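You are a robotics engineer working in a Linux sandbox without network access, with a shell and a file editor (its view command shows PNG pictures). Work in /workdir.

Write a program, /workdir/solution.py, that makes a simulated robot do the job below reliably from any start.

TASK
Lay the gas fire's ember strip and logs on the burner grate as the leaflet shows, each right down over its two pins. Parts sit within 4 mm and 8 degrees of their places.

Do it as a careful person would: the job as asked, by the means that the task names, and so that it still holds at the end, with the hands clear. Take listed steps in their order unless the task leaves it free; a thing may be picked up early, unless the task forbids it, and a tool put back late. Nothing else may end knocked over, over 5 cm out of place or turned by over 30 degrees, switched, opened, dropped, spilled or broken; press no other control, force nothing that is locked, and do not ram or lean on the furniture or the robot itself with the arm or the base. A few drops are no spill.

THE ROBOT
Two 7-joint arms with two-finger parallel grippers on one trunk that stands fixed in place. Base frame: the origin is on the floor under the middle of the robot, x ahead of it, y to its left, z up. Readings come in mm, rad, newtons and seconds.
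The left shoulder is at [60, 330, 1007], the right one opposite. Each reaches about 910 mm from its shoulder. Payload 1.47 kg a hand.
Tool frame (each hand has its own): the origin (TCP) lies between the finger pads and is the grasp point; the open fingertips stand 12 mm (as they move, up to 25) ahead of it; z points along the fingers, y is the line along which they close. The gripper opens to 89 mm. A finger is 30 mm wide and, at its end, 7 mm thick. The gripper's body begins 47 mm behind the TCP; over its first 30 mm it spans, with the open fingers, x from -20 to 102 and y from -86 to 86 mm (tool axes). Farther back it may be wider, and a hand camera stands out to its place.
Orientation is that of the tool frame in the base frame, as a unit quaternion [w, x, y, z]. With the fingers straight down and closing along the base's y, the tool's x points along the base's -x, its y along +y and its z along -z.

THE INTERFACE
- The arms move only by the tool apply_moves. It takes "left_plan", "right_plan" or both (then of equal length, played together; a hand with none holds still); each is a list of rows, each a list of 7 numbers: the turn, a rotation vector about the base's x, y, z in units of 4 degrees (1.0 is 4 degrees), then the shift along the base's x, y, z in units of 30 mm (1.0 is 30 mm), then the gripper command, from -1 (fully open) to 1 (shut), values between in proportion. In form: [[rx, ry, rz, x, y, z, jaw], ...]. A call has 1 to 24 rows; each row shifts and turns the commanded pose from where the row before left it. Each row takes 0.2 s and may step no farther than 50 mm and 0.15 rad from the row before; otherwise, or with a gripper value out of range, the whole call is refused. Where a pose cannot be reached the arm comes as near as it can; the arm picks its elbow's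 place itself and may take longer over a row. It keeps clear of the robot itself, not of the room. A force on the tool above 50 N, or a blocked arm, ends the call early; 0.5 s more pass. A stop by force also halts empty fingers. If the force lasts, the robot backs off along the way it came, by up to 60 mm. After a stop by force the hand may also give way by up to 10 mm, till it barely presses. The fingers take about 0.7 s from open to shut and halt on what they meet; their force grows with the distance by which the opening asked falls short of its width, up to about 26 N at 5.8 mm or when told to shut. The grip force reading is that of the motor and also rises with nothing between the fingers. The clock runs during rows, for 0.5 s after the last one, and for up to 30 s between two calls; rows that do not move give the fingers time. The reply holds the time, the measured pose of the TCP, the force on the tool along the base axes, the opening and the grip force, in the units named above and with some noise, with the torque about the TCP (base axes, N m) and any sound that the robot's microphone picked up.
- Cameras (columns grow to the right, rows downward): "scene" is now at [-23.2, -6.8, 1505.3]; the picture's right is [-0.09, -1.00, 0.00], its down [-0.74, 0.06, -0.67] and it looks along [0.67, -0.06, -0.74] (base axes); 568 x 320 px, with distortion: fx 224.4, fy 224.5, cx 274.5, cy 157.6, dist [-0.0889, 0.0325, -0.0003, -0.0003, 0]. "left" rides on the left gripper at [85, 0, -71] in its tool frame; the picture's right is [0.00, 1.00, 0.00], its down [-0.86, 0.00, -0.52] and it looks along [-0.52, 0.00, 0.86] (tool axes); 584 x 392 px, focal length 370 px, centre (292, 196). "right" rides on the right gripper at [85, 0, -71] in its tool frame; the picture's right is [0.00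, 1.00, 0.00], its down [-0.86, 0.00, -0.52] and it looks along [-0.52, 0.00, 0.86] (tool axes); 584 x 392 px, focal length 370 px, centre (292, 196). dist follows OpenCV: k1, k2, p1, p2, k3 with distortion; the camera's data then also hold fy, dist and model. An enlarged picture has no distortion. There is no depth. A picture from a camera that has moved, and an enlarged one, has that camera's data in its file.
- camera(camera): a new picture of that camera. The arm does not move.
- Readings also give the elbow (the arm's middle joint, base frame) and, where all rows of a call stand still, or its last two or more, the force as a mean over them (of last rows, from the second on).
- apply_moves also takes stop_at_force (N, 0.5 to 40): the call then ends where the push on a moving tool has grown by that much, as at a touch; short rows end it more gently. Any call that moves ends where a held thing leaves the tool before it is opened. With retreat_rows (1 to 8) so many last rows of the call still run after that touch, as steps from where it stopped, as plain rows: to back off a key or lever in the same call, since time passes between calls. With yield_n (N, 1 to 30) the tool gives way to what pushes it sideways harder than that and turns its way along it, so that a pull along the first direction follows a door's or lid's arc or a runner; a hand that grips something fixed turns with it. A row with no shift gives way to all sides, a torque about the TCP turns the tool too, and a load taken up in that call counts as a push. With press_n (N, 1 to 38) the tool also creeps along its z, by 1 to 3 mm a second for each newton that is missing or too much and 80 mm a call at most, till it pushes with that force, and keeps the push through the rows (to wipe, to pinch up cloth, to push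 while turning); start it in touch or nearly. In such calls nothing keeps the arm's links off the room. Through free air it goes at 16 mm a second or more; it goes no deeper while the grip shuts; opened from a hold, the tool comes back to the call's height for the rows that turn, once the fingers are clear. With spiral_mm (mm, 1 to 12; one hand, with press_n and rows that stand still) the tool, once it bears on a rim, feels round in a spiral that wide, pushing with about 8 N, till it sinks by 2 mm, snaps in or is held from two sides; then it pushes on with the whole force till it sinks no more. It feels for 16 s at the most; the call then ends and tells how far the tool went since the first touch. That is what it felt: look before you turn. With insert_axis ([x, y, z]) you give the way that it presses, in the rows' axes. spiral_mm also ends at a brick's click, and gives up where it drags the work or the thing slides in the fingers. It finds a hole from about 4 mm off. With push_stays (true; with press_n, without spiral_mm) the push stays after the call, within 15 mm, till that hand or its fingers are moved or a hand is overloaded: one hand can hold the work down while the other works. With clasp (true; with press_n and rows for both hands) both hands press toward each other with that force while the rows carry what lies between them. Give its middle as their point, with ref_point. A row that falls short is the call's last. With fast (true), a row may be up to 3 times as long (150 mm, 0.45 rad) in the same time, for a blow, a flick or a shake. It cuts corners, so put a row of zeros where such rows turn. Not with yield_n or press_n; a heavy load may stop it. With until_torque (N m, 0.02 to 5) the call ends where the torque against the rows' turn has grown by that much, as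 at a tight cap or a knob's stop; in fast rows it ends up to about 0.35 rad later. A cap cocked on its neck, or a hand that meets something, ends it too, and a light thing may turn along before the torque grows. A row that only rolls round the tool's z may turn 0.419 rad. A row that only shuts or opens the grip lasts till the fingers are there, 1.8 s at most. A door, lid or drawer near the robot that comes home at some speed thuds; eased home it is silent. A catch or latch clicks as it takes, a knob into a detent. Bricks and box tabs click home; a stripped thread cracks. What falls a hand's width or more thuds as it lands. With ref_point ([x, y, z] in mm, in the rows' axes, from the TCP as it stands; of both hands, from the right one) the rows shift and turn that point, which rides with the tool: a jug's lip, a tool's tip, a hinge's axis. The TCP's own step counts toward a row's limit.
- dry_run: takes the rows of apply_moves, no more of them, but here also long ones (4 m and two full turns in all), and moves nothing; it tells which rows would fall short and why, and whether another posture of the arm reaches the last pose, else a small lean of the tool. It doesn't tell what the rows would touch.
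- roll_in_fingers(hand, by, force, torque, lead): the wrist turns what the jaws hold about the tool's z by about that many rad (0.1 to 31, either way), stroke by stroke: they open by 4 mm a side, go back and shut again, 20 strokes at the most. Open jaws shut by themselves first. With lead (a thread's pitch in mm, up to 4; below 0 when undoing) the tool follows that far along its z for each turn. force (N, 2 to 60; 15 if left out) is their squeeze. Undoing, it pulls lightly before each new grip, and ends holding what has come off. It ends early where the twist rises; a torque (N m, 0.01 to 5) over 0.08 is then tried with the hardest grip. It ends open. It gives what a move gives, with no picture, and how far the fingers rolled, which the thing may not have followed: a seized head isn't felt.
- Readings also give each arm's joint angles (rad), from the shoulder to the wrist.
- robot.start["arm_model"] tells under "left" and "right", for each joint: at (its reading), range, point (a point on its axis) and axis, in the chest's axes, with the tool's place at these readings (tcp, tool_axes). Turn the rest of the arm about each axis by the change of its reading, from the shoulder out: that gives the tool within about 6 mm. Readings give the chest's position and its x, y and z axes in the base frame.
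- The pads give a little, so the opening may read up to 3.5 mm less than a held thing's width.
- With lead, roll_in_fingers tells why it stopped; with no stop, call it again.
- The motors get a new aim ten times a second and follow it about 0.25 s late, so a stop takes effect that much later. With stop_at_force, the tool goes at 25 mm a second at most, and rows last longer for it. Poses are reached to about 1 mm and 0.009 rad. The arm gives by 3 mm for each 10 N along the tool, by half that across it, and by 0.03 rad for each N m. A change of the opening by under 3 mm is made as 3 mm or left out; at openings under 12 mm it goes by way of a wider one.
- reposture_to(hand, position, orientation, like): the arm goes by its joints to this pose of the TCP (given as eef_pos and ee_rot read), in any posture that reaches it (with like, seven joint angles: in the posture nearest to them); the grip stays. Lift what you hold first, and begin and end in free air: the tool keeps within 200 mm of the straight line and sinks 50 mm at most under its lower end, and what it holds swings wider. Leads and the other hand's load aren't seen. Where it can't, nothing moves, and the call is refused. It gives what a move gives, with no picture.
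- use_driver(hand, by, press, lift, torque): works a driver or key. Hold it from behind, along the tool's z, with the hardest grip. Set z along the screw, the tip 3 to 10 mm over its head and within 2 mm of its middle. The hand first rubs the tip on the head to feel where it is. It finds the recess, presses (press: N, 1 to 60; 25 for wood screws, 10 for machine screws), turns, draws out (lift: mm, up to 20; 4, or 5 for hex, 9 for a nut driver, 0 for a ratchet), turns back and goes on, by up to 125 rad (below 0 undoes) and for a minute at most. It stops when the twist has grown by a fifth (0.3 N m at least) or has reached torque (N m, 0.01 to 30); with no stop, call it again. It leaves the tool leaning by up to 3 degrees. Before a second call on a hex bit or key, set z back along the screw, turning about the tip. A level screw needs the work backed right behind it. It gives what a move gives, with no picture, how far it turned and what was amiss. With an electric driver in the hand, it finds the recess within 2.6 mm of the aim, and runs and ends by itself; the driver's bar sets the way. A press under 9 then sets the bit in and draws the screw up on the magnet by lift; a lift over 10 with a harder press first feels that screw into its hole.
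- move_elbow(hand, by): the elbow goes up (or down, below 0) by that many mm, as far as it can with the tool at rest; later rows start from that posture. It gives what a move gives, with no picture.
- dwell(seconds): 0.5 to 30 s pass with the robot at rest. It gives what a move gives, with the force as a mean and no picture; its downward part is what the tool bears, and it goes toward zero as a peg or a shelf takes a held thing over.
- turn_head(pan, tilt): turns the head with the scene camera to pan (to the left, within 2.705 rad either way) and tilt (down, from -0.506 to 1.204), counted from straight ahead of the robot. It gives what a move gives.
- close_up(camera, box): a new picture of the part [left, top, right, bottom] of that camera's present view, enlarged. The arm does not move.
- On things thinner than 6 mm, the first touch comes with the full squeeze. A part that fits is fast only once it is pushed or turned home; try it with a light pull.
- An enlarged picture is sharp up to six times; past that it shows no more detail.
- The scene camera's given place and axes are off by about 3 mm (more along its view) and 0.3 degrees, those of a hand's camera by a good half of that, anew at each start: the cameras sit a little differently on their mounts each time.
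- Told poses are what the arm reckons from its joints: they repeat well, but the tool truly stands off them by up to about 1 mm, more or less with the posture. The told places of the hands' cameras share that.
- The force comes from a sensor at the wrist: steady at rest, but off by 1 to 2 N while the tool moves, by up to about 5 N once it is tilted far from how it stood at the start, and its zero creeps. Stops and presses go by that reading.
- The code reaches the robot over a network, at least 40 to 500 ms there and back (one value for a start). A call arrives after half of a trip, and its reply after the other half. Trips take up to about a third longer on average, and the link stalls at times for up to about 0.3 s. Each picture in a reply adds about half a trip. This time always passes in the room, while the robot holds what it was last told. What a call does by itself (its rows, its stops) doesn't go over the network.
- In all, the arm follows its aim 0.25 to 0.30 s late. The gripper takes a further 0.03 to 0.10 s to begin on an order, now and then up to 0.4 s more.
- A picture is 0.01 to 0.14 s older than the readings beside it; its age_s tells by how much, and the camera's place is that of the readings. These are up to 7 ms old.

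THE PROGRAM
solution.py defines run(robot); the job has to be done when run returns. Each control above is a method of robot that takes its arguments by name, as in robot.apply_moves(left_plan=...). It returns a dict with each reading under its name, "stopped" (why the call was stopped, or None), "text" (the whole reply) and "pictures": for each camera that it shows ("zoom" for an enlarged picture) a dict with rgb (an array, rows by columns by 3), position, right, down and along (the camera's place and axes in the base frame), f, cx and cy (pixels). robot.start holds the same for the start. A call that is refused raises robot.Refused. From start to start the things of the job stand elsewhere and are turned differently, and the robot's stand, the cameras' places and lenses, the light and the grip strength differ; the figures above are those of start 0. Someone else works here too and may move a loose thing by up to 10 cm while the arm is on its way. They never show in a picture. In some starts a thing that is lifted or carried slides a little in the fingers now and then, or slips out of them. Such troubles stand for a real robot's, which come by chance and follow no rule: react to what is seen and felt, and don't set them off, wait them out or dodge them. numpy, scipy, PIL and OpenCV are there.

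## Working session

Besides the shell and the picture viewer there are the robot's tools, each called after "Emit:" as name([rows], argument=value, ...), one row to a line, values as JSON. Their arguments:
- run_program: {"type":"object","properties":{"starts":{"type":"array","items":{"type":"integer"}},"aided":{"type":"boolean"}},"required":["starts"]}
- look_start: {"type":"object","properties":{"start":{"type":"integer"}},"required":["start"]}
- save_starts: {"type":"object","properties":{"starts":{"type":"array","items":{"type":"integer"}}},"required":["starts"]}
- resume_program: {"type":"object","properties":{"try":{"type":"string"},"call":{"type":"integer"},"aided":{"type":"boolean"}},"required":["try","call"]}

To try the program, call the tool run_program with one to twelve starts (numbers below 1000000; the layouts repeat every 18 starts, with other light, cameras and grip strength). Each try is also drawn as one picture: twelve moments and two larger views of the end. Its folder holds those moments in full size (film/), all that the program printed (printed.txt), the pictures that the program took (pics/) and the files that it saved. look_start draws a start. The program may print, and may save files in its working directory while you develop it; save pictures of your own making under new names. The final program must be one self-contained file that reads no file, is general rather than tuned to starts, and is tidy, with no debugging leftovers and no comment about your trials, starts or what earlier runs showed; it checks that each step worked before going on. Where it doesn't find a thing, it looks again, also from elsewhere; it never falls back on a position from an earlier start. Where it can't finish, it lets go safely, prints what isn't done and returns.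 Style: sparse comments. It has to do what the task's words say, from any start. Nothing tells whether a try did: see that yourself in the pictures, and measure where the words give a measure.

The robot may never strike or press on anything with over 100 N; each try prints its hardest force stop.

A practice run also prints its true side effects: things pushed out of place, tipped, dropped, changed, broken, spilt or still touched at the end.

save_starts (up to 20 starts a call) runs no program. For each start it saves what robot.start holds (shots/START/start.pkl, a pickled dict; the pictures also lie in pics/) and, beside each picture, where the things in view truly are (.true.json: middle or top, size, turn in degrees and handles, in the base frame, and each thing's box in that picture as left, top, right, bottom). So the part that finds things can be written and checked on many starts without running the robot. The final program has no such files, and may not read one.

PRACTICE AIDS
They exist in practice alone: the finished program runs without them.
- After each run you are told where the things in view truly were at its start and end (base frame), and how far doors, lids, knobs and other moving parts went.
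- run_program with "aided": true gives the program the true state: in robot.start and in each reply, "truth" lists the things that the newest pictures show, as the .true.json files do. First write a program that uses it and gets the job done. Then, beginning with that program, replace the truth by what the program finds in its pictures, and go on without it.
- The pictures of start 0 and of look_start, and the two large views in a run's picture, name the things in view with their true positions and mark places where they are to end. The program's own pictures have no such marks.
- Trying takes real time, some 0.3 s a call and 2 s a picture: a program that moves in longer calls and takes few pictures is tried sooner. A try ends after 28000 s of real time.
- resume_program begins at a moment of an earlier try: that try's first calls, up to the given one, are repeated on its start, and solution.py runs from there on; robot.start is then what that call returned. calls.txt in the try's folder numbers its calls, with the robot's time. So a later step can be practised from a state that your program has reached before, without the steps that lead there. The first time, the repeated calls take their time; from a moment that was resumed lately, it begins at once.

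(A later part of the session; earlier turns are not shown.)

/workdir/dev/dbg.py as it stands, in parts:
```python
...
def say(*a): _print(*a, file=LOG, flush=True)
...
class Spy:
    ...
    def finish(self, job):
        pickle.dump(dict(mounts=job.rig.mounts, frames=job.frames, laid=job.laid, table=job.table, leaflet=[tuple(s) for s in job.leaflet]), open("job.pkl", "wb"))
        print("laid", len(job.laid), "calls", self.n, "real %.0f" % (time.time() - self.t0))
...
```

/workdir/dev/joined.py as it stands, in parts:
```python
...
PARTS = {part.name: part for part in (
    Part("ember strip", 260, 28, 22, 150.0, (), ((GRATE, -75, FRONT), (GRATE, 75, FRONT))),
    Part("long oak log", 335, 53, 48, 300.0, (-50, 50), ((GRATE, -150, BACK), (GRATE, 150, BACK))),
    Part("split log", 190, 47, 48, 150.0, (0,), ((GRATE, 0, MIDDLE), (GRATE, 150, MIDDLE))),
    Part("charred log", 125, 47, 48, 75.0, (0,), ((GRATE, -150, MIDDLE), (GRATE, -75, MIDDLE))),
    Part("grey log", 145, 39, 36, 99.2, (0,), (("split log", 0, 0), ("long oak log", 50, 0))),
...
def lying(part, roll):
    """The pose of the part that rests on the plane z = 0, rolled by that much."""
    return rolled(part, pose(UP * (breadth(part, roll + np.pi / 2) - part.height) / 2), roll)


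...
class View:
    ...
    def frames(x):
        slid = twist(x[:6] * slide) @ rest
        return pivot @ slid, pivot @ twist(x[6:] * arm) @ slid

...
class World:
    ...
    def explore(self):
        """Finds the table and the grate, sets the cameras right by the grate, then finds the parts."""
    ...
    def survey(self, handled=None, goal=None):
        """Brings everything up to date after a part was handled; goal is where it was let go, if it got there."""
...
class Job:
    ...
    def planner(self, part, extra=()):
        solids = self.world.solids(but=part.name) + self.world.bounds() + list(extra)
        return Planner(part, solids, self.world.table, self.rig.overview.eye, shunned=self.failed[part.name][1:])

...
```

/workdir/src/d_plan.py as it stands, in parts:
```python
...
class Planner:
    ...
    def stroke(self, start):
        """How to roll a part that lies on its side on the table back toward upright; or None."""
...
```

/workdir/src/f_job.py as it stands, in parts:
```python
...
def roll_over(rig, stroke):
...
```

```bash
cd /workdir; cat src/b_vision.py
```

```text
# ---------------------------------------------------------------- seeing

class View:
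    """A picture and its camera. mount is the camera's error as known so far, shared by its views."""

    def __init__(self, data, mount):
        self.data, self.mount = data, mount
        self.told = pose(data["position"], np.stack([data["right"], data["down"], data["along"]], 1))
        self.rgb = np.asarray(data["rgb"], np.float32)
        self.grey = self.rgb.mean(2)
        self.size = np.array(self.grey.shape[::-1])

    @property
    def frame(self):
        return self.told @ twist(self.mount)

    @property
    def eye(self):
        return self.frame[:3, 3]

    def project(self, points):
        data, seen = self.data, local(self.frame, points)
        xy = seen[..., :2] / np.maximum(seen[..., 2:], 1.0)
        if data.get("dist") is not None:
            square = np.minimum((xy ** 2).sum(-1, keepdims=True), 2.5)
            xy = xy * (1 + data["dist"][0] * square + data["dist"][1] * square ** 2)
        return xy * (data["f"], data.get("fy", data["f"])) + (data["cx"], data["cy"])

    def border(self, points):
        """How many pixels the points lie inside the picture."""
        pixels = self.project(points)
        return np.minimum(pixels, self.size - pixels).min(-1)

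    def sample(self, image, points):
        """The image at a list or a grid of points in the room; NaN outside the picture."""
        pixels = (self.project(points) - 0.5).astype(np.float32)
        grid = pixels if pixels.ndim == 3 else pixels[None]
        values = cv2.remap(image, grid, None, cv2.INTER_LINEAR, borderValue=(np.nan,) * 4)
        return values.reshape(pixels.shape[:-1] + image.shape[2:])

    def grain(self, point, coarseness):
        """The picture's pattern of that many mm at the distance of point, with even contrast."""
        blur = max(0.7, coarseness * self.data["f"] / np.linalg.norm(point - self.eye))
        band = cv2.GaussianBlur(np.log(self.grey + 8), (0, 0), blur)
        band -= cv2.GaussianBlur(band, (0, 0), 2.5 * blur)
        return band / np.sqrt(cv2.GaussianBlur(band ** 2, (0, 0), 4 * blur) + 2e-4)

    def silhouette(self, solids):
        mask = np.zeros(self.grey.shape, np.float32)
        for solid in solids:
            pixels = np.clip(self.project(apply(solid.frame, CORNERS * solid.half)), -2e4, 2e4)
            cv2.fillConvexPoly(mask, cv2.convexHull(pixels.astype(np.int32)), 1.0)
        return mask


def at_height(eye, point, z):
    return eye + (point - eye) * (z - eye[2]) / (point[..., 2:] - eye[2])


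# Says that points of a thing lie at those seen (camera frame) along the weights, which are 1 / uncertainty long.
Sighting = namedtuple("Sighting", "view points seen weights")


def sighting_of(view, point, place, across, along):
    """Says that point is at place, as uncertain as given across and along the line of sight."""
    seen = local(view.frame, place)
    side = unit(np.cross(seen, [0, 1, 0]))
    weights = np.array([side / across, np.cross(unit(seen), side) / across, unit(seen) / along])
    return Sighting(view, np.tile(point, (3, 1)), np.tile(seen, (3, 1)), weights)


def misfit(sighting, frame):
    view, points, seen, weights = sighting
    return ((local(view.frame, apply(frame, points)) - seen) * weights).sum(1)


def fit_pose(frame, sightings, play, pivot=None):
    """Moves frame onto the sightings; play is how far it may shift and turn along the pivot's axes."""
    pivot = frame if pivot is None else pivot
    rest = np.linalg.inv(pivot) @ frame

    def moved(x):
        return pivot @ twist(x * play) @ rest

    def errors(x):
        return np.concatenate([misfit(sighting, moved(x)) for sighting in sightings] + [x])

    result = least_squares(errors, np.zeros(6), loss="soft_l1")
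    return moved(result.x), np.abs(result.fun[:-6])


def fit_held(frame, pivot, slide, near, far):
    """The pose of a held part from the hand's own sightings and from others; slide is its play in the fingers."""
    arm = np.array([0.7, 0.7, 0.6, 0.002, 0.002, 0.003])
    rest = np.linalg.inv(pivot) @ frame

    def frames(x):
        slid = twist(x[:6] * slide) @ rest
        return pivot @ slid, pivot @ twist(x[6:] * arm) @ slid

    def errors(x):
        told, true = frames(x)
        return np.concatenate([misfit(s, told) for s in near] + [misfit(s, true) for s in far] + [x])

    return frames(least_squares(errors, np.zeros(12), loss="soft_l1").x)[1]


def climb(score, frame, pivot, spread):
    """The pose near frame that score, which takes many at once, likes best; and that score."""
    random, rest = np.random.default_rng(0), np.linalg.inv(pivot) @ frame
    mean, scatter = np.zeros(6), np.diag(np.square(spread))
    for _ in range(10):
        tries = random.multivariate_normal(mean, scatter, 250)
        best = tries[np.argsort(-score(pivot @ twist(tries) @ rest))[:20]]
        mean, scatter = best.mean(0), 0.3 * scatter + 0.7 * (best - mean).T @ (best - mean) / len(best)
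    frame = pivot @ twist(mean) @ rest
    return frame, score(frame[None])[0]


class Bark:
    """The pattern on a part's upper side, from a view in which its pose is known."""

    def __init__(self, part, view, frame):
        points = back_of(part)
        studs = [Solid(stud.frame, stud.half + 3) for stud in solids_of(part.name, frame)[1:]]
        points = points[view.sample(view.silhouette(studs), apply(frame, points)) == 0]
        self.points, self.view, self.frame = np.random.default_rng(0).permutation(points), view, frame

    def find(self, view, frame, pivot, spread):
        """The pattern near frame in another view: sightings of it, the part's pose and the likeness (1 at best)."""
        def pattern(frames):
            return unit(np.nan_to_num(view.sample(grain, apply_all(frames, points))))

        def moved(x):
            return pivot @ twist((x - 1) * spread) @ np.linalg.inv(pivot) @ frame

        points = self.points[view.border(apply(frame, self.points)) > 10][:1200]
        if len(points) < 200:
            return [], frame, 0.0
        for coarseness in (1.2, 0.5):
            known = self.view.grain(apply(self.frame, points.mean(0)), coarseness)
            known = unit(self.view.sample(known, apply(self.frame, points)))
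            grain = view.grain(apply(frame, points.mean(0)), coarseness)
            frame = climb(lambda frames: pattern(frames) @ known, frame, pivot, spread * (coarseness / 1.2) ** 1.5)[0]
        result = least_squares(lambda x: np.r_[pattern(moved(x)[None])[0] - known, 0.01 * (x - 1)], np.ones(6),
                               diff_step=0.02, loss="cauchy", f_scale=0.02, max_nfev=15)
        frame = moved(result.x)
        sightings = [sighting_of(view, point, apply(frame, point), 0.7, np.inf) for point in points[:12]]
        return sightings, frame, pattern(frame[None])[0] @ known


def dark_circles(view, guess, plane, reach):
    """Yields middle and radius of the hole-like circles near guess in the plane of two axes, the clearest first."""
    pitch = 0.25 if reach < 20 else 0.5
    ticks = np.arange(-int((reach + 7) / pitch), int((reach + 7) / pitch) + 1) * pitch
    grid = np.stack(np.meshgrid(ticks, ticks), -1)
    scale = view.data["f"] / np.linalg.norm(guess - view.eye)
    grey = cv2.GaussianBlur(view.grey, (0, 0), max(0.6, 0.1 * scale))
    patch = cv2.GaussianBlur(np.log(view.sample(grey, guess + grid @ plane) + 8), (0, 0), 0.3 / pitch)
    slope = np.nan_to_num(np.stack(np.gradient(patch, pitch)[::-1], -1))
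    slope /= np.linalg.norm(slope, axis=-1, keepdims=True) + 0.08
    near = grid[abs(ticks) < 6][:, abs(ticks) < 6]
    ring = np.exp(-0.5 * ((np.linalg.norm(near, axis=-1) - HOLE_RADIUS) / 0.35) ** 2)
    kernel = unit(near) * (ring / ring.sum())[..., None]
    score = sum(cv2.filter2D(slope[..., k], -1, kernel[..., k]) for k in (0, 1))
    score[np.linalg.norm(grid, axis=-1) > reach] = 0

    around = np.arange(72) * np.pi / 36
    basis = np.stack([np.cos(around), np.sin(around), np.ones(72)], 1)
    steps = np.linspace(-1.3, 1.3, 53)
    while score.max() > 0.3:
        middle, radius = grid[np.unravel_index(score.argmax(), score.shape)], HOLE_RADIUS
        score[np.linalg.norm(grid - middle, axis=-1) < HOLE_RADIUS] = 0
        for _ in range(2):
            spokes = middle + basis[:, None, :2] * (radius + steps)[:, None]
            profile = cv2.GaussianBlur(view.sample(grey, guess + spokes @ plane), (0, 0), 3, sigmaY=0.8)
            rise = np.nan_to_num(np.gradient(profile, axis=1))
            rim, usable = steps[rise.argmax(1)], rise.max(1) > 0
            weight = usable * 1.0
            for width in (0.6, 0.3, 0.2, 0.15, 0.15):
                change = np.linalg.lstsq(basis * weight[:, None], rim * weight, rcond=None)[0]
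                error = np.abs(rim - basis @ change)
                weight = usable / (1 + (error / width) ** 2)
            middle, radius = middle + change[:2], radius + change[2]
        if (usable & (error < 0.3 + 0.15 / scale)).mean() > 0.7:
            yield guess + middle @ plane, radius


def sight_hole(view, frame, hole, reach):
    for middle, radius in dark_circles(view, apply(frame, hole), frame[:3, :2].T, reach):
        far = np.linalg.norm(middle - view.eye)
        blur = 0.05 + 0.3 * far / view.data["f"]
        if abs(radius - HOLE_RADIUS) < 0.3 + blur + HOLE_RADIUS * reach / far:
            place = view.eye + (middle - view.eye) * HOLE_RADIUS / radius
            return sighting_of(view, hole, place, 0.4, far * blur / HOLE_RADIUS)
    return None


def sight_holes(views, part, frame, reach):
    """Each hole as the first of the views that finds it has it."""
    sightings = []
    for hole in holes_of(part):
        point = apply(frame, hole)
        showing = sorted((view for view in views if view.border(point) > 0), key=lambda view: -view.border(point))
        sightings += itertools.islice(filter(None, (sight_hole(view, frame, hole, reach) for view in showing)), 1)
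    return sightings


def level_pose(part, sightings, z):
    """The part lying level at height z with its holes on the two lines of sight, if they fit it."""
    if len(sightings) < 2:
        return None
    a, b = [at_height(s.view.eye, apply(s.view.frame, s.seen[0]), z + part.height) for s in sightings]
    if abs(np.linalg.norm(b - a) - part.span) > 1.8:
        return None
    return level((a + b) / 2 - UP * part.height, np.arctan2(b[1] - a[1], b[0] - a[0]))


def fit_level(part, frame, views):
    """frame moved in its own plane onto the holes as the views show them."""
    sightings = [sighting for view in views for sighting in sight_holes([view], part, frame, 6)]
    return fit_pose(frame, sightings, np.array([3, 3, 0, 0, 0, 1.5 / part.span]))[0]


def contour(solids, eye):
    """Points on the boxes' edges that bound them as seen from eye, and the ways outward there."""
    points, normals = [], []
    for (frame, half, _), k, si, sj in itertools.product(solids, range(3), (-1, 1), (-1, 1)):
        i, j, source = (k + 1) % 3, (k + 2) % 3, local(frame, eye)
        if (si * source[i] > half[i]) == (sj * source[j] > half[j]):
            continue
        edge = np.zeros((max(2, int(half[k] / 2)), 3))
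        edge[:, k] = np.linspace(3 - half[k], half[k] - 3, len(edge))
        edge[:, i], edge[:, j] = si * half[i], sj * half[j]
        out = unit(np.cross(np.eye(3)[k], edge - source))
        points.append(apply(frame, edge))
        normals.append(out * np.sign(out[:, [i]] * si + out[:, [j]] * sj) @ frame[:3, :3].T)
    return np.vstack(points), np.vstack(normals)


def sight_grate(view, frame, reach, others=()):
    """The steps from dark to light near the grate's expected outline, and how many were looked for."""
    points, out = contour(grate_body(frame), view.eye)
    mask = view.silhouette(grate_body(frame) + list(others))
    free = (view.sample(mask, points + 2.5 * out) == 0) & (view.sample(mask, points + 5 * out) == 0)
    free &= points[:, 2] > TABLE_Z + 35  # lower edges merge with the shadow
    steps = np.arange(-reach - 1.5, reach + 1.55, 0.1)
    lines = points[:, None] + steps[:, None] * out[:, None]
    profile = view.sample(cv2.GaussianBlur(view.grey, (0, 0), 0.8), lines)
    rise = np.nan_to_num(np.gradient(cv2.GaussianBlur(profile, (0, 1), 2.5), axis=1))
    row, best = np.arange(len(points)), rise[:, 15:-15].argmax(1) + 15
    good = free & (profile[row, best + 14] + 10 > 1.6 * (profile[row, best - 14] + 10))
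    sighting = Sighting(view, local(frame, points[good]), local(view.frame, lines[row, best][good]),
                        out[good] @ view.frame[:3, :3] / 0.3)
    return sighting, free.sum()


def fit_grate(views, frame, reaches, others=()):
    """The grate's pose refined on its outline, and the share of the outline that fits."""
    share = 0.0
    for reach in reaches:
        sightings, counts = zip(*[sight_grate(view, frame, reach, others) for view in views])
        frame, errors = fit_pose(frame, sightings, np.array([20, 20, 0, 0, 0, 0.2]))
        share = (errors < 4).sum() / max(sum(counts), 40)
    return frame, share


def calibrate(views, mounts, frame):
    """Fits the cameras' mounts and the grate's pose to all views of it; gives that pose and how well it fits."""
    mount_play = np.array([2.0, 2.0, 3.0, 0.004, 0.004, 0.004])
    arm_play = np.array([0.5, 0.5, 0.5, 0.001, 0.001, 0.001])
    riding = [view.mount is not mounts["scene"] for view in views]

    def unpack(x):
        for mount, part in zip(mounts.values(), x[3:].reshape(-1, 6)):
            mount[:] = part * mount_play
        return frame @ level((20 * x[0], 20 * x[1], 0), 0.1 * x[2])

    def errors(x):
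        grate, slack = unpack(x), x[21:].reshape(-1, 6) * arm_play
        return np.concatenate([0.3 * misfit(sighting, grate @ twist(six * rides))
                               for sighting, six, rides in zip(sightings, slack, riding)] + [x])

    x = np.zeros(21 + 6 * len(views))
    for reach in (12, 6, 3, 1.5):
        grate = unpack(x)
        sightings, counts = zip(*[sight_grate(view, grate, reach) for view in views])
        result = least_squares(errors, x, loss="soft_l1", max_nfev=8)
        x = result.x
    return unpack(x), (abs(result.fun[:-len(x)]) < 0.8).sum() / max(sum(counts), 40)


def tints(rgb):
    red, green, blue = np.moveaxis(np.log(rgb + 6), -1, 0)
    return np.stack([green, red - green, green - blue], -1)


def materials(colour):
    """Each material's chance, for tints counted from the table top's."""
    odds = {name: (1 + (((colour - mean) / spread) ** 2).sum(-1) / 6) ** -4.5 / np.prod(spread)
            for name, (mean, spread) in COLOURS.items()}
    total = sum(odds.values()) + 1.0
    return {name: (value / total).astype(np.float32) for name, value in odds.items()}


class TableMap:
    """The views laid out flat a little above the table top, with each cell's likely material."""

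    CELL = 3.0

    def __init__(self, views):
        self.eye = views[0].eye
        x, y = np.meshgrid(np.arange(400, 1150, self.CELL), np.arange(-900, 700, self.CELL))
        self.cells = np.dstack([x, y, np.full_like(x, TABLE_Z + 18)])
        layers = np.array([view.sample(cv2.GaussianBlur(view.rgb, (0, 0), 1.2), self.cells) for view in views])
        count = np.isfinite(layers).sum(0)
        self.covered = count[..., 0] > 0
        colour = tints(np.nansum(layers, 0) / np.maximum(count, 1))

        u, v, green = (x - 750) / 300, (y + 100) / 600, colour[..., 0]
        core = self.covered & (abs(u) < 0.8) & (abs(v) < 0.95)
        terms = np.dstack([u ** 0, u, v, u * u, u * v, v * v])
        table = np.median(colour[core & (green > np.percentile(green[core], 35))], axis=0)
        for _ in range(3):
            bare = core & (abs(colour - table) < (0.25, 0.05, 0.07)).all(2)
            normal = terms[bare].T @ terms[bare] + np.diag([1e-6, 5, 5, 20, 20, 20])
            table = terms @ np.linalg.solve(normal, terms[bare].T @ colour[bare])
        self.colour = colour - table
        self.chance = {name: chance * self.covered for name, chance in materials(self.colour).items()}

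    def table_top(self):
        """The table top's four corners."""
        bare = ((abs(self.colour) < (0.4, 0.06, 0.08)).all(2) & self.covered).astype(np.uint8)
        _, labels, stats, _ = cv2.connectedComponentsWithStats(cv2.morphologyEx(bare, cv2.MORPH_OPEN, np.ones((19, 19))))
        wide = (labels > 0) & (stats[labels, cv2.CC_STAT_AREA] > 2000)
        points = at_height(self.eye, self.cells[wide], TABLE_Z)[:, :2]
        return cv2.boxPoints(cv2.minAreaRect(points.astype(np.float32))).astype(float)

    def inside(self, corners):
        return edge_margin(corners, at_height(self.eye, self.cells, TABLE_Z)) > 0

    def leaflet(self, corners):
        """The leaning leaflet as solids: none where there is none."""
        pale = (self.colour[..., 0] > -0.1) & (self.colour[..., 1] < -0.08) & (self.colour[..., 2] < -0.14)
        pale &= self.covered & self.inside(corners)
        count, labels, stats, _ = cv2.connectedComponentsWithStats(pale.astype(np.uint8))
        widths = stats[1:, cv2.CC_STAT_HEIGHT] * self.CELL
        if count < 2 or widths.max() < 250:
            return []
        sheet = labels == 1 + widths.argmax()
        rows = np.flatnonzero(sheet.any(1))
        foot = at_height(self.eye, self.cells[rows, sheet[rows].argmax(1)], TABLE_Z)
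        step = foot[30:] - foot[:-30]
        slope = np.median(step[:, 0] / step[:, 1])
        ahead = np.percentile(foot[:, 0] - slope * foot[:, 1], 30)
        frame = level((ahead, 0, TABLE_Z), -np.arctan(slope)) @ pose(axes=rot([0, 0.42, 0]))
        eye, cells = local(frame, self.eye), local(frame, self.cells[sheet])
        middle = np.percentile(at_height(eye[::-1], cells[:, ::-1], 0)[:, 1], (1, 99)).mean()
        return [Solid(frame @ pose((40, middle, 150)), np.array([42.0, 220.0, 155.0]))]

    def changes(self, before):
        step = cv2.GaussianBlur(self.colour - before.colour, (0, 0), 1.0)
        return cv2.morphologyEx((abs(step) > (0.15, 0.05, 0.07)).any(2).astype(np.uint8), cv2.MORPH_CLOSE, np.ones((7, 7))) > 0

    def cell_of(self, points):
        return (at_height(self.eye, points, self.cells[0, 0, 2]) - self.cells[0, 0])[..., :2] / self.CELL

    def hidden_by(self, solids):
        mask = np.zeros(self.covered.shape, np.uint8)
        for solid in solids:
            cells = self.cell_of(apply(solid.frame, CORNERS * solid.half))
            cv2.fillConvexPoly(mask, cv2.convexHull(cells.round().astype(np.int32)), 1)
        return mask > 0

    def find_bar(self, chance, length, width):
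        """The rectangle that best covers a patch of chance: its score (1 at best), middle and yaw."""
        ticks = np.arange(-int(np.hypot(length, width) / 2 / self.CELL) - 9, 0.5) * self.CELL
        x, y = np.meshgrid(*[np.r_[ticks, -ticks[-2::-1]]] * 2)
        best = (-1.0, None, 0.0)
        for step, count in ((np.pi / 24, 12), (np.pi / 144, 4)):
            for yaw in best[2] + step * np.arange(-count, count):
                out = np.maximum(abs(x * np.cos(yaw) + y * np.sin(yaw)) - length / 2,
                                 abs(y * np.cos(yaw) - x * np.sin(yaw)) - width / 2)
                body, rim = np.clip(0.5 - out / 12, 0, 1), np.clip(1 - abs(out - 16) / 10, 0, 1)
                kernel = body / body.sum() - 0.8 * rim / rim.sum()
                score = cv2.filter2D(chance, -1, kernel, borderType=cv2.BORDER_CONSTANT)
                if score.max() > best[0]:
                    best = (score.max(), self.cells[np.unravel_index(score.argmax(), score.shape)], yaw)
        return best

    def find_part(self, part, table, free, relief):
        """The part's rough pose in the free cells, on top of whatever is there; or None."""
        chance = (self.chance[part.name] + self.chance[GRATE] * (part.name == "charred log")) * (free & self.inside(table))
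        score, middle, yaw = self.find_bar(chance, part.length, part.width * 1.2)
        if score < 0.3:
            return None
        middle = at_height(self.eye, middle, TABLE_Z + part.height / 2) - UP * part.height / 2
        shifts, turns = np.arange(-10, 11, 2), np.linspace(-50, 50, 21) / part.length
        frames = np.array([level(middle + (x, y, 0), yaw + turn) for x, y, turn in lattice(shifts, shifts, turns)])
        cells = self.cell_of(apply_all(frames, skin_of(part))).astype(np.float32)
        frame = frames[cv2.remap(cv2.GaussianBlur(chance, (0, 0), 1.5), cells, None, cv2.INTER_LINEAR).sum(1).argmax()]
        while relief.lack(apply(frame, spine_of(part, 30) * (0.8, 1, 1))) > 0 and frame[2, 3] < TABLE_Z + 150:
            frame = shifted(frame, 5 * unit(self.eye - middle))
        return frame


def edge_margin(corners, points):
    """How far the points lie inside the rectangle with these corners."""
    inward = unit(corners.mean(0) - (corners + np.roll(corners, 1, 0)) / 2)
    return ((points[..., None, :2] - corners) * inward).sum(-1).min(-1)


class Witness:
    """What one view says about a part that may lie in any way. Each score takes many poses at once."""

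    def __init__(self, part, view, table, others):
        self.part, self.view = part, view
        colour = tints(cv2.GaussianBlur(view.rgb, (0, 0), 1.0))
        top = lattice(range(400, 1150, 15), range(-900, 700, 15), (TABLE_Z,))
        bare = (edge_margin(table, top) > 20) & (view.sample(view.silhouette(others), top) == 0)
        bare = view.sample(colour, top[bare])
        self.colour = colour - np.median(bare[bare[:, 0] >= np.percentile(bare[:, 0], 35)], axis=0)
        self.chance = materials(self.colour)[part.name]
        self.maps = {}

    def pixels(self, frames, length):
        return length * self.view.data["f"] / np.linalg.norm(frames[0, :3, 3] - self.view.eye)

    def outline(self, frames, blur):
        """How much more of the part's colour lies inside its outline than around it."""
        if blur not in self.maps:
            self.maps[blur] = cv2.GaussianBlur(self.chance, (0, 0), self.pixels(frames, blur)) - 0.4
        part, axis = self.part, frames[:, None, :3, 0]
        spine = apply_all(frames, spine_of(part, 16) * (1 - 2 * blur / part.length, 1, 1))
        sight = unit(spine - self.view.eye)
        side = unit(np.cross(axis, sight))
        slant = (axis * sight).sum(-1, keepdims=True)
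        ahead, radius = np.cross(sight, side), (part.width + part.height) / 4 + 0.5
        inside = [spine + k * (radius - blur) * side for k in (-1, 0, 1)]
        outside = [spine + k * (radius + blur) * side for k in (-1, 1)]
        arc = np.linspace(-1.2, 1.2, 6)[:, None]
        for end, way in (([0], -1), ([-1], 1)):
            rim = spine[:, end] + radius * (np.sin(arc) * side[:, end] + way * np.cos(arc) * (abs(slant) * ahead)[:, end])
            inside.append(rim)
            outside.append(rim + 2 * way * blur * axis)
        inside, outside = [np.nan_to_num(self.view.sample(self.maps[blur], np.hstack(points))) for points in (inside, outside)]
        return inside.mean(1) - outside.mean(1)

    def mouths(self, frames):
        """The holes' mouths on the side that is turned to the camera, and how squarely it is."""
        facing = (unit(self.view.eye - frames[:, :3, 3]) * frames[:, :3, 2]).sum(1)
        return holes_of(self.part) - UP * self.part.height * (facing < 0)[:, None, None], abs(facing)

    def holes(self, frames):
        """How much darker than their surroundings the mouths are."""
        def disc(width):
            return cv2.getStructuringElement(cv2.MORPH_ELLIPSE, (int(self.pixels(frames, width)) | 1,) * 2)

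        dips = cv2.dilate(cv2.morphologyEx(self.colour[..., 0], cv2.MORPH_BLACKHAT, disc(13)), disc(4))
        mouths, facing = self.mouths(frames)
        beside = [self.view.sample(dips, apply_all(frames, mouths + (x, 0, 0))) for x in (0, -11, 11)]
        return (np.nan_to_num(beside[0] - np.maximum(*beside[1:]) - 0.1).clip(-0.1, 0.7)).sum(1) * (facing > 0.3) * facing ** 0.5

    def studs(self, frames):
        """How clearly something thin stands where the studs would be seen."""
        part, scores = self.part, []
        for frame in frames:
            points = apply(frame, lattice(part.studs, (0,), part.height + np.arange(5, 16, 2)))
            sight = unit(self.view.eye - points)
            rays = points[:, None] + np.arange(0, 90, 4)[:, None] * sight[:, None]
            shown = distance(solids_of(part.name, frame)[:1], rays).min(1) > 2
            lines = points[:, None] + np.arange(-10, 11)[:, None] * unit(np.cross(frame[:3, 2], sight))[:, None]
            colour = self.view.sample(self.colour, lines) / (0.5, 0.15, 0.25)
            left, middle, right = colour[:, :9], colour[:, 6:15], colour[:, 12:]
            ridge = np.sqrt(((middle - left) * (middle - right)).sum(-1).clip(0, 1)) - 0.35
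            scores.append(np.nan_to_num(ridge[shown]).sum(0).max() / len(points))
        return np.array(scores)

    def pattern(self, frames, bark):
        """How much likelier than not the upper side's pattern lies where it would be seen."""
        scores, spread = np.zeros(len(frames)), np.array([0.8, 0.6, 0.6, 0.06, 0.004, 0.004])
        for number, frame in enumerate(frames):
            facing = unit(self.view.eye - frame[:3, 3]) @ frame[:3, 2]
            if facing > 0.35:
                likeness = max(bark.find(self.view, turned, middle_of(self.part, turned), spread)[2]
                               for turned in (frame, frame @ HALF_TURN))
                scores[number] = (likeness - 0.2 - 0.3 * facing) * facing ** 2
        return scores


def locate(part, witnesses, frame, bark):
    """The pose of a part that lies in any way near frame, or None."""
    freedom = np.array([1, 1, 1, 0, 2 / part.length, 2 / part.length])
    frame = rolled(part, frame, -roll_of(frame))
    for blur, spread in ((8.0, 18.0), (4.0, 6.0), (2.0, 2.5)):
        frame, score = climb(lambda frames: np.mean([witness.outline(frames, blur) for witness in witnesses], 0),
                             frame, middle_of(part, frame), spread * freedom)
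        if blur < 8 and abs(apply(frame, spine_of(part, 2))[:, 2] - part.height / 2 - TABLE_Z).max() < 10:
            frame, freedom = level((*frame[:2, 3], TABLE_Z), yaw_of(frame)), freedom * (1, 1, 0, 0, 0, 1)
    frames = rolled(part, frame, np.radians(np.arange(-90, 90, 4)))
    holes = sum(witness.holes(frames) for witness in witnesses)
    say("     outline %.2f holes %.2f" % (score, holes.max()))  #DBG
    if score < 0.15 or score + 0.1 * holes.max() < 0.42:
        return None
    frame, sightings = frames[holes.argmax() if holes.max() > 0.3 else 0], []
    for witness in witnesses:
        (mouths,), (facing,) = witness.mouths(frame[None])
        sightings += filter(None, (sight_hole(witness.view, frame, mouth, 7) for mouth in mouths if facing > 0.4))
    pivot = middle_of(part, rolled(part, frame, -roll_of(frame)))
    frame = fit_pose(frame, sightings, freedom * (3, 1, 1, 0, 1.5, 1.5) + (0, 0, 0.5, 0.2, 0, 0), pivot)[0]
    frames = rolled(part, frame, np.array([0, np.pi]))
    odds = 0.02 * frames[:, 2, 2]
    for witness in witnesses:
        odds += witness.studs(frames) if part.studs else witness.pattern(frames, bark) if bark else 0
    say("     sightings %d odds" % len(sightings), "%.2f %.2f" % tuple(odds))  #DBG
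    return frames[odds.argmax()]
```

```bash
cd /workdir; cat dev/dbg.py build.py dev/score.py dev/lib.py dev/util.py; grep -n -A14 "TOPPLE long oak" runs/016_start{4,7}/log.txt | cut -c1-260
```

```text
# ---- development aids
import pickle, time
np.set_printoptions(precision=1, suppress=True, linewidth=200)
TRUE = {}
LOG = open("log.txt", "w")
_print = print
def say(*a): _print(*a, file=LOG, flush=True)
def print(*a): _print(*a); say("!!", *a)
def off(a, b):
    d = np.linalg.inv(a) @ b
    return "(%.1f %.1f %.1f|%.1f %.1f %.1f)" % (*d[:3, 3], *np.degrees(rotvec(d[:3, :3])))
def versus(name, frame):
    t = TRUE.get(name)
    if t is None: return ""
    c = apply(frame, (12.5, -17.4, 38) if name == GRATE else (0, 0, (PARTS[name].height + 19 * bool(PARTS[name].studs)) / 2))
    d = (np.array(t["centre"]) - c) @ frame[:3, :3]
    return "true(%.1f %.1f %.1f yaw %.1f tilt %s)" % (*d, (t["yaw"] - np.degrees(yaw_of(frame)) + 90) % 180 - 90, t.get("tilt"))
def tell(s, frame):
    e, p = local(frame, s.view.eye), local(frame, apply(s.view.frame, s.seen[0]))
    q = at_height(e, p, s.points[0][2]) - s.points[0]
    return "%+d:(%.1f %.1f)" % (np.sign(s.points[0][0]), q[0], q[1])
def note(tag, rig, hand):
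    s = rig.state; t, a = rig.tool(hand), rig.aims[hand]
    extra = [l for l in s["text"].split("\n") if not l.startswith(("t:", "left_", "right_", "chest", "head")) and "joints allow" not in l and l.strip() and not l.startswith("stopped")]
    say("   #%d %s t%.0f" % (rig.robot.n, tag, s["t"]), "err", (t - a)[:3, 3], np.degrees(rotvec(t[:3, :3] @ a[:3, :3].T)), "F", s[hand + "_ft_force"], "o", s[hand + "_opening"], "q4,7", s[hand + "_joint angles"][3::3], (s["stopped"] or "")[:70], extra or "")
def describe(p, e):
    g = e.grip; z = g.tool[:3, 2]; x = g.tool[:3, 0]
    tip = g.tool[:3, 3] + z * finger_reach(g.width); t = (tip - (0, 0, p.height / 2))[1:] @ z[1:] / (z[1:] @ z[1:])
    return "%s cost %.1f f%+d o%+.0f p%+.0f r%+.0f d%.0f to %s %.0f" % (e.hand, e.cost, np.sign(x[0]), (tip - t * z)[0], np.degrees(np.arcsin(z[0] * np.sign(x[0]))), np.degrees(np.arctan2(z[1], -z[2])), t, e.goal[:3, 3], np.degrees(yaw_of(e.goal)))
class Spy:
    def __init__(self, robot):
        self.robot, self.start, self.Refused, self.n, self.shots, self.t0 = robot, robot.start, robot.Refused, 0, [], time.time()
        self.last = robot.start
    def __getattr__(self, name):
        def call(**kw):
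            self.n += 1
            try: r = getattr(self.robot, name)(**kw)
            except self.Refused as e:
                say("   refused", name, e); raise
            for t in r.get("truth") or []: TRUE[t["name"]] = t
            if "t" in r: self.last = r
            for p in (r.get("pictures") or {}).values():
                p = dict(p); p["rgb"] = cv2.imencode(".png", np.asarray(p["rgb"], np.uint8))[1]
                p.update(n=self.n, cam=kw.get("camera"), truth=dict(TRUE), state={k: v for k, v in self.last.items() if k not in ("pictures", "text", "truth", "arm_model")})
                with open("shots.bin", "ab") as f: pickle.dump(p, f)
            return r
        return call
    def finish(self, job):
        pickle.dump(dict(mounts=job.rig.mounts, frames=job.frames, laid=job.laid, table=job.table, leaflet=[tuple(s) for s in job.leaflet]), open("job.pkl", "wb"))
        print("laid", len(job.laid), "calls", self.n, "real %.0f" % (time.time() - self.t0))
def MISS(): return np.zeros(6)
import glob,sys
s=''.join(open(f).read() for f in sorted(glob.glob('/workdir/src/*.py')))
if sys.argv[1:]==['final']: s=''.join(l for l in s.splitlines(True) if '#DBG' not in l)
else: s+=open('/workdir/dev/dbg.py').read()+''.join(open(f).read() for f in sys.argv[1:])
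compile(s,'solution.py','exec'); open('/workdir/solution.py','w').write(s); print(len(s.splitlines()),'lines')
# usage: score.py NNN  (aided runs: last truth in shots.bin)
from lib import *
def errors(T):
    G=T[GRATE]; fr={GRATE:level([*G['centre'][:2],740],np.radians(G['yaw']))@pose((-12.5,17.4,0))}; out=[]
    for n,p in PARTS.items():
        fr[n]=seat_of(p,fr); c=apply(fr[n],(0,0,(p.height+19*bool(p.studs))/2)); t=T[n]
        out.append((np.linalg.norm(c-t['centre']),(t['yaw']-np.degrees(yaw_of(fr[n]))+90)%180-90,t.get('tilt',0)))
    return np.array(out)
if __name__=='__main__':
  for r in sorted(glob.glob('runs/%s_*'%sys.argv[1])):
    S=shots(r[5:]); e=errors(S[-1]['truth']); print(r[5:],e[:,0].round(1),abs(e[:,1:]).max(0).round(1))
import sys,glob; sys.path.insert(0,'/workdir/dev')
from util import *
exec(compile(''.join(open(f).read() for f in sorted(glob.glob('/workdir/src/*.py'))),'/workdir/dev/joined.py','exec'))
open('/workdir/dev/joined.py','w').write(''.join(open(f).read() for f in sorted(glob.glob('/workdir/src/*.py'))))
np.set_printoptions(precision=2,suppress=True,linewidth=170)
SURVEYS=sorted(glob.glob('/workdir/runs/00[78]_start*'),key=lambda r:int(r.split('start')[1])%18)
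TRUTH=pickle.load(open('/workdir/dev/truth.pkl','rb'))
def true_pose(t):
    F=level([*t['centre'][:2],t['foot_top_z'][0]],np.radians(t['yaw']))
    return F@pose((-12.5,17.4,0)) if t['name']==GRATE else F
def shots(run):
    out=[]
    with open(f'/workdir/runs/{run}/shots.bin','rb') as f:
        while True:
            try: out.append(pickle.load(f))
            except EOFError: return out
class Run:
    def __init__(s,run):
        s.name=run; s.shots=shots(run); s.__dict__.update(pickle.load(open(f'/workdir/runs/{run}/job.pkl','rb'))); s.leaflet=[Solid(*x) for x in s.leaflet]
    def views(s,a,b):
        return [View(dict(p,rgb=cv2.imdecode(p['rgb'],1)),s.mounts[p['cam']]) for p in s.shots if a<p['n']<=b]
def show(v,g=.7): return np.ascontiguousarray(np.clip((v.rgb/255)**g*255,0,255).astype(np.uint8))
_d=open('/workdir/dev/dbg.py').read(); exec(_d[_d.index('def off('):_d.index('def note(')]); TRUE={}
def tool_of(st,h):
    w,x,y,z=st[h+'_ee_rot']; return pose(st[h+'_eef_pos'],Rotation.from_quat([x,y,z,w]).as_matrix())
say=print
import numpy as np, pickle, cv2
from PIL import Image
def sheet(ims,out='pics/m.png',cols=4,scale=1.,labels=None):
    ims=[cv2.resize(np.ascontiguousarray(i),None,fx=scale,fy=scale,interpolation=cv2.INTER_AREA if scale<1 else cv2.INTER_CUBIC) for i in ims]
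    ims=[np.dstack([i]*3) if i.ndim==2 else i for i in ims]
    h=max(i.shape[0] for i in ims);w=max(i.shape[1] for i in ims); rows=-(-len(ims)//cols)
    M=np.zeros((rows*h,cols*w,3),np.uint8)
    for k,i in enumerate(ims):
        y,x=k//cols*h,k%cols*w; M[y:y+i.shape[0],x:x+i.shape[1]]=np.clip(i,0,255)
        if labels: cv2.putText(M,str(labels[k]),(x+2,y+12),0,.42,(0,255,255),1,cv2.LINE_AA)
    Image.fromarray(M).save(out)
def load(run): return pickle.load(open(f'/workdir/runs/{run}/shots.pkl','rb'))
runs/016_start4/log.txt:4:TOPPLE long oak log left cost 14.3 f+1 o+0 p-0 r-0 d10 to [680.  495.2 766.8] 0
runs/016_start4/log.txt-5-   #59 lookout t95 err [-0.2  0.2 -0. ] [-0.1 -0.1 -0. ] F [0.1, -0.1, 0.2] o 72.8 q4,7 [1.189, 0.372]  
runs/016_start4/log.txt-6-   #63 down t101 err [ 0.  -0.4  0.1] [-0.1 -0.1 -0. ] F [-0.1, 0.0, 0.1] o 72.8 q4,7 [1.264, 0.374]  
runs/016_start4/log.txt-7-   #64 shut 53.0 t103 err [0.1 0.1 0.3] [-0.1 -0.1 -0. ] F [0.0, -0.1, 0.2] o 53.2 q4,7 [1.264, 0.374]  
runs/016_start4/log.txt-8-     like 0.66 (0.2 -0.8 0.1|-0.5 0.0 0.1) | true(-0.2 0.0 0.4 yaw -0.1 tilt 0)
runs/016_start4/log.txt-9-   #67 carried t111 err [-1.1 -0.4 -0.8] [-0.2 -0.  -0.2] F [0.2, -0.2, -3.3] o 53.2 q4,7 [1.477, 0.565]  
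runs/016_start4/log.txt-10-     like 0.69 (0.3 -0.2 0.9|-0.4 0.2 -0.0) | true(-0.3 0.5 -0.0 yaw -0.2 tilt 57)
runs/016_start4/log.txt-11-   #71 set down t116 err [-0.8  0.  -0.5] [-0.1 -0.   0.1] F [0.3, -0.4, -3.2] o 53.2 q4,7 [1.457, 0.595]  
runs/016_start4/log.txt-12-     grate 0.82 0.82 (0.0 -0.0 0.0|0.0 0.0 0.0)
runs/016_start4/log.txt-13-  NOT FOUND long oak log {'name': 'long oak log', 'centre': [8347.0, 7469.0, -59973.0], 'size': [335.0, 53.0, 67.0], 'yaw': 9.0, 'tilt': 36, 'foot_top_z': [-60016.0, -59929.0]}
runs/016_start4/log.txt-14-TOPPLE charred log right cost 3.9 f+1 o+0 p-0 r-0 d10 to [ 609.9 -642.5  764.6] -30
runs/016_start4/log.txt-15-   #97 lookout t160 err [0.  0.2 0.3] [0.  0.1 0.1] F [0.1, -0.1, 0.5] o 66.9 q4,7 [1.597, 0.34]  
runs/016_start4/log.txt-16-   #101 down t166 err [-0.3 -0.5 -0.1] [0.  0.1 0.1] F [-0.1, 0.1, 0.7] o 66.9 q4,7 [1.658, 0.335]  
runs/016_start4/log.txt-17-   #102 shut 47.0 t168 err [-0.3 -0.1 -0.2] [ 0.1 -0.   0.1] F [0.0, 0.1, 0.0] o 47.3 q4,7 [1.66, 0.333]  
runs/016_start4/log.txt-18-     like 0.44 (0.2 -0.8 0.3|-0.5 0.0 0.1) +1:(0.2 -0.1) | true(-0.9 0.4 0.2 yaw -0.1 tilt 0)
--
runs/016_start7/log.txt:5:TOPPLE long oak log left cost 12.8 f+1 o+0 p-0 r-0 d10 to [877.5 335.1 766.8] 120
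runs/016_start7/log.txt-6-   #60 lookout t92 err [0.2 0.5 0.6] [0. 0. 0.] F [0.0, 0.0, 0.3] o 72.7 q4,7 [1.176, 0.267]  
runs/016_start7/log.txt-7-   #64 down t98 err [ 0.  -0.3 -0.1] [0. 0. 0.] F [0.1, 0.2, 0.3] o 72.7 q4,7 [1.257, 0.271]  
runs/016_start7/log.txt-8-   #65 shut 53.0 t99 err [0.1 0.2 0.1] [0. 0. 0.] F [0.1, 0.2, 0.2] o 53.3 q4,7 [1.257, 0.269]  
runs/016_start7/log.txt-9-     like 0.78 (0.1 -0.2 0.0|-0.0 0.0 0.0) | true(0.0 0.2 0.5 yaw -0.1 tilt 0)
runs/016_start7/log.txt-10-   #68 carried t108 err [ 0.  -0.3 -0.2] [-0.1  0.  -0.1] F [-0.9, 0.9, -3.4] o 53.3 q4,7 [1.316, 2.131]  
runs/016_start7/log.txt-11-     like 0.82 (-0.4 0.2 0.3|-0.7 0.0 -0.0) | -1:(0.1 0.0) true(0.8 0.0 -0.4 yaw 0.1 tilt 57)
runs/016_start7/log.txt-12-   #72 set down t112 err [ 0.5 -0.2 -0.8] [ 0.2  0.2 -0.1] F [-0.8, 0.6, -3.5] o 53.3 q4,7 [1.286, 2.152]  
runs/016_start7/log.txt-13-     grate 0.80 0.81 (-0.1 0.1 0.0|0.0 0.0 -0.0)
runs/016_start7/log.txt-14-     outline 0.38 holes 3.74
runs/016_start7/log.txt-15-     sightings 4 odds -0.68 -0.02
runs/016_start7/log.txt-16-  found long oak log [929.4 364.9 764.5] roll -140 pitch -0 true(-1.0 -6.5 -0.9 yaw -0.1 tilt 129)
runs/016_start7/log.txt-17-long oak log stroke None
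runs/016_start7/log.txt-18-TOPPLE grey log left cost 6.4 f+1 o+0 p-0 r-0 d8 to [653.1 392.4 762.8] 60
runs/016_start7/log.txt-19-   #98 lookout t146 err [-0.1 -0.5 -0.2] [0.  0.  0.1] F [-0.2, 0.3, 0.4] o 59.8 q4,7 [1.429, 1.257]  
```

```bash
cd /workdir
cat > dev/e7.py <<'E'

def run(robot):
    robot = Spy(robot); job = Job(robot); W = job.world
    rng = np.random.default_rng(int(abs(robot.start["left_eef_pos"][0]) * 10))
    try:
        W.explore()
        for name in rng.permutation(list(PARTS)):
            part = PARTS[name]
            if name not in W.frames: continue
            sg = rng.choice([-1, 1])
            if W.frames[name][2, 2] > .9:
                s = job.planner(part).stroke(W.frames[name] @ lying(part, sg * 1.7)) or job.planner(part).stroke(W.frames[name] @ lying(part, -sg * 1.7))
                say("TOPPLE", name, s and s.hand)
                if s is None: continue
                roll_over(job.rig, s); W.survey(part)
            for _ in range(3):
                if name not in W.frames or W.frames[name][2, 2] > .9: break
                s = job.planner(part).stroke(W.frames[name]); say(name, "stroke", s and s.hand)
                if s is None: break
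                roll_over(job.rig, s); W.survey(part)
    finally: robot.finish(W)
E
python3 build.py dev/e7.py
```

```text
1686 lines
```

Emit:
run_program(starts=[1,4,7,10], aided=true)

```text
start 1: the program ran to its end; ended at 466 s after 331 calls; force stops 0; side effects: none; picture: runs/017_start1/film.png
truly, at the start (base frame, mm): burner grate middle [648.0, -125.0, 778.0], turned -89.0 degrees; ember strip middle [746.0, 244.0, 751.0], turned -7.0 degrees; long oak log middle [749.0, 133.0, 773.0], turned 1.0 degrees; charred log middle [627.0, -605.0, 773.0], turned 102.0 degrees; split log middle [640.0, -372.0, 773.0], turned 6.0 degrees; birch log middle [677.0, -472.0, 767.0], turned -1.0 degrees; grey log middle [575.0, 368.0, 767.0], turned -56.0 degrees; thin branch middle [916.0, -491.0, 753.0], turned 152.0 degrees
truly, at the end (base frame, mm): burner grate middle [648.0, -125.0, 778.0], turned -89.0 degrees; ember strip middle [746.0, 244.0, 751.0], turned -7.0 degrees; long oak log middle [749.0, 133.0, 773.0], turned 1.0 degrees; charred log middle [627.0, -605.0, 773.0], turned 102.0 degrees; split log middle [640.0, -372.0, 774.0], turned 6.0 degrees; birch log middle [674.0, -485.0, 767.0], turned 8.0 degrees; grey log middle [576.0, 371.0, 767.0], turned -59.0 degrees; thin branch middle [916.0, -491.0, 753.0], turned 152.0 degrees
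laid 0 calls 331 real 548

start 4: the program ran to its end; ended at 567 s after 391 calls; force stops 1, the hardest at 50 N; side effects: none; picture: runs/017_start4/film.png
truly, at the start (base frame, mm): burner grate middle [685.0, -117.0, 778.0], turned -83.0 degrees; ember strip middle [690.0, 224.0, 751.0], turned -2.0 degrees; long oak log middle [701.0, 150.0, 773.0], turned 5.0 degrees; charred log middle [614.0, -564.0, 773.0], turned -43.0 degrees; split log middle [696.0, -377.0, 773.0], turned 3.0 degrees; birch log middle [671.0, -454.0, 767.0], turned -8.0 degrees; grey log middle [729.0, 334.0, 767.0], turned 70.0 degrees; thin branch middle [854.0, -570.0, 753.0], turned 161.0 degrees
truly, at the end (base frame, mm): burner grate middle [685.0, -117.0, 778.0], turned -83.0 degrees; ember strip middle [690.0, 217.0, 751.0], turned 0.0 degrees; long oak log middle [701.0, 150.0, 773.0], turned 5.0 degrees; charred log middle [614.0, -564.0, 773.0], turned -43.0 degrees; split log middle [763.0, -356.0, 773.0], turned 3.0 degrees; birch log middle [670.0, -459.0, 767.0], turned -4.0 degrees; grey log middle [729.0, 334.0, 767.0], turned 70.0 degrees; thin branch middle [859.0, -571.0, 753.0], turned 161.0 degrees
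laid 0 calls 391 real 666

start 7: the program ran to its end; ended at 422 s after 308 calls; force stops 0; side effects: none; picture: runs/017_start7/film.png
truly, at the start (base frame, mm): burner grate middle [681.0, -95.0, 778.0], turned -92.0 degrees; ember strip middle [711.0, 232.0, 751.0], turned -1.0 degrees; long oak log middle [704.0, 160.0, 773.0], turned 0.0 degrees; charred log middle [630.0, -593.0, 773.0], turned 34.0 degrees; split log middle [668.0, -372.0, 773.0], turned 0.0 degrees; birch log middle [669.0, -454.0, 767.0], turned 13.0 degrees; grey log middle [691.0, 351.0, 767.0], turned 74.0 degrees; thin branch middle [853.0, -505.0, 753.0], turned 80.0 degrees
truly, at the end (base frame, mm): burner grate middle [681.0, -95.0, 778.0], turned -92.0 degrees; ember strip middle [711.0, 256.0, 751.0], turned 3.0 degrees; long oak log middle [704.0, 160.0, 773.0], turned 0.0 degrees; charred log middle [630.0, -593.0, 773.0], turned 34.0 degrees; split log middle [668.0, -372.0, 773.0], turned 0.0 degrees; birch log middle [671.0, -459.0, 767.0], turned 16.0 degrees; grey log middle [691.0, 351.0, 767.0], turned 74.0 degrees; thin branch middle [853.0, -505.0, 753.0], turned 80.0 degrees
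laid 0 calls 308 real 502

start 10: the program ran to its end; ended at 532 s after 307 calls; force stops 0; side effects: none; picture: runs/017_start10/film.png
truly, at the start (base frame, mm): burner grate middle [696.0, -63.0, 778.0], turned -94.0 degrees; ember strip middle [699.0, 280.0, 751.0], turned 2.0 degrees; long oak log middle [742.0, 200.0, 773.0], turned -1.0 degrees; charred log middle [732.0, -601.0, 773.0], turned -87.0 degrees; split log middle [647.0, -314.0, 773.0], turned -1.0 degrees; birch log middle [665.0, -411.0, 767.0], turned -1.0 degrees; grey log middle [656.0, 377.0, 767.0], turned 23.0 degrees; thin branch middle [878.0, -445.0, 753.0], turned 97.0 degrees
truly, at the end (base frame, mm): burner grate middle [696.0, -63.0, 778.0], turned -94.0 degrees; ember strip middle [699.0, 301.0, 751.0], turned 0.0 degrees; long oak log middle [742.0, 173.0, 774.0], turned -1.0 degrees; charred log middle [732.0, -601.0, 773.0], turned -87.0 degrees; split log middle [647.0, -315.0, 773.0], turned -1.0 degrees; birch log middle [668.0, -422.0, 767.0], turned -5.0 degrees; grey log middle [659.0, 374.0, 767.0], turned 24.0 degrees; thin branch middle [878.0, -445.0, 753.0], turned 97.0 degrees
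laid 0 calls 307 real 611
```

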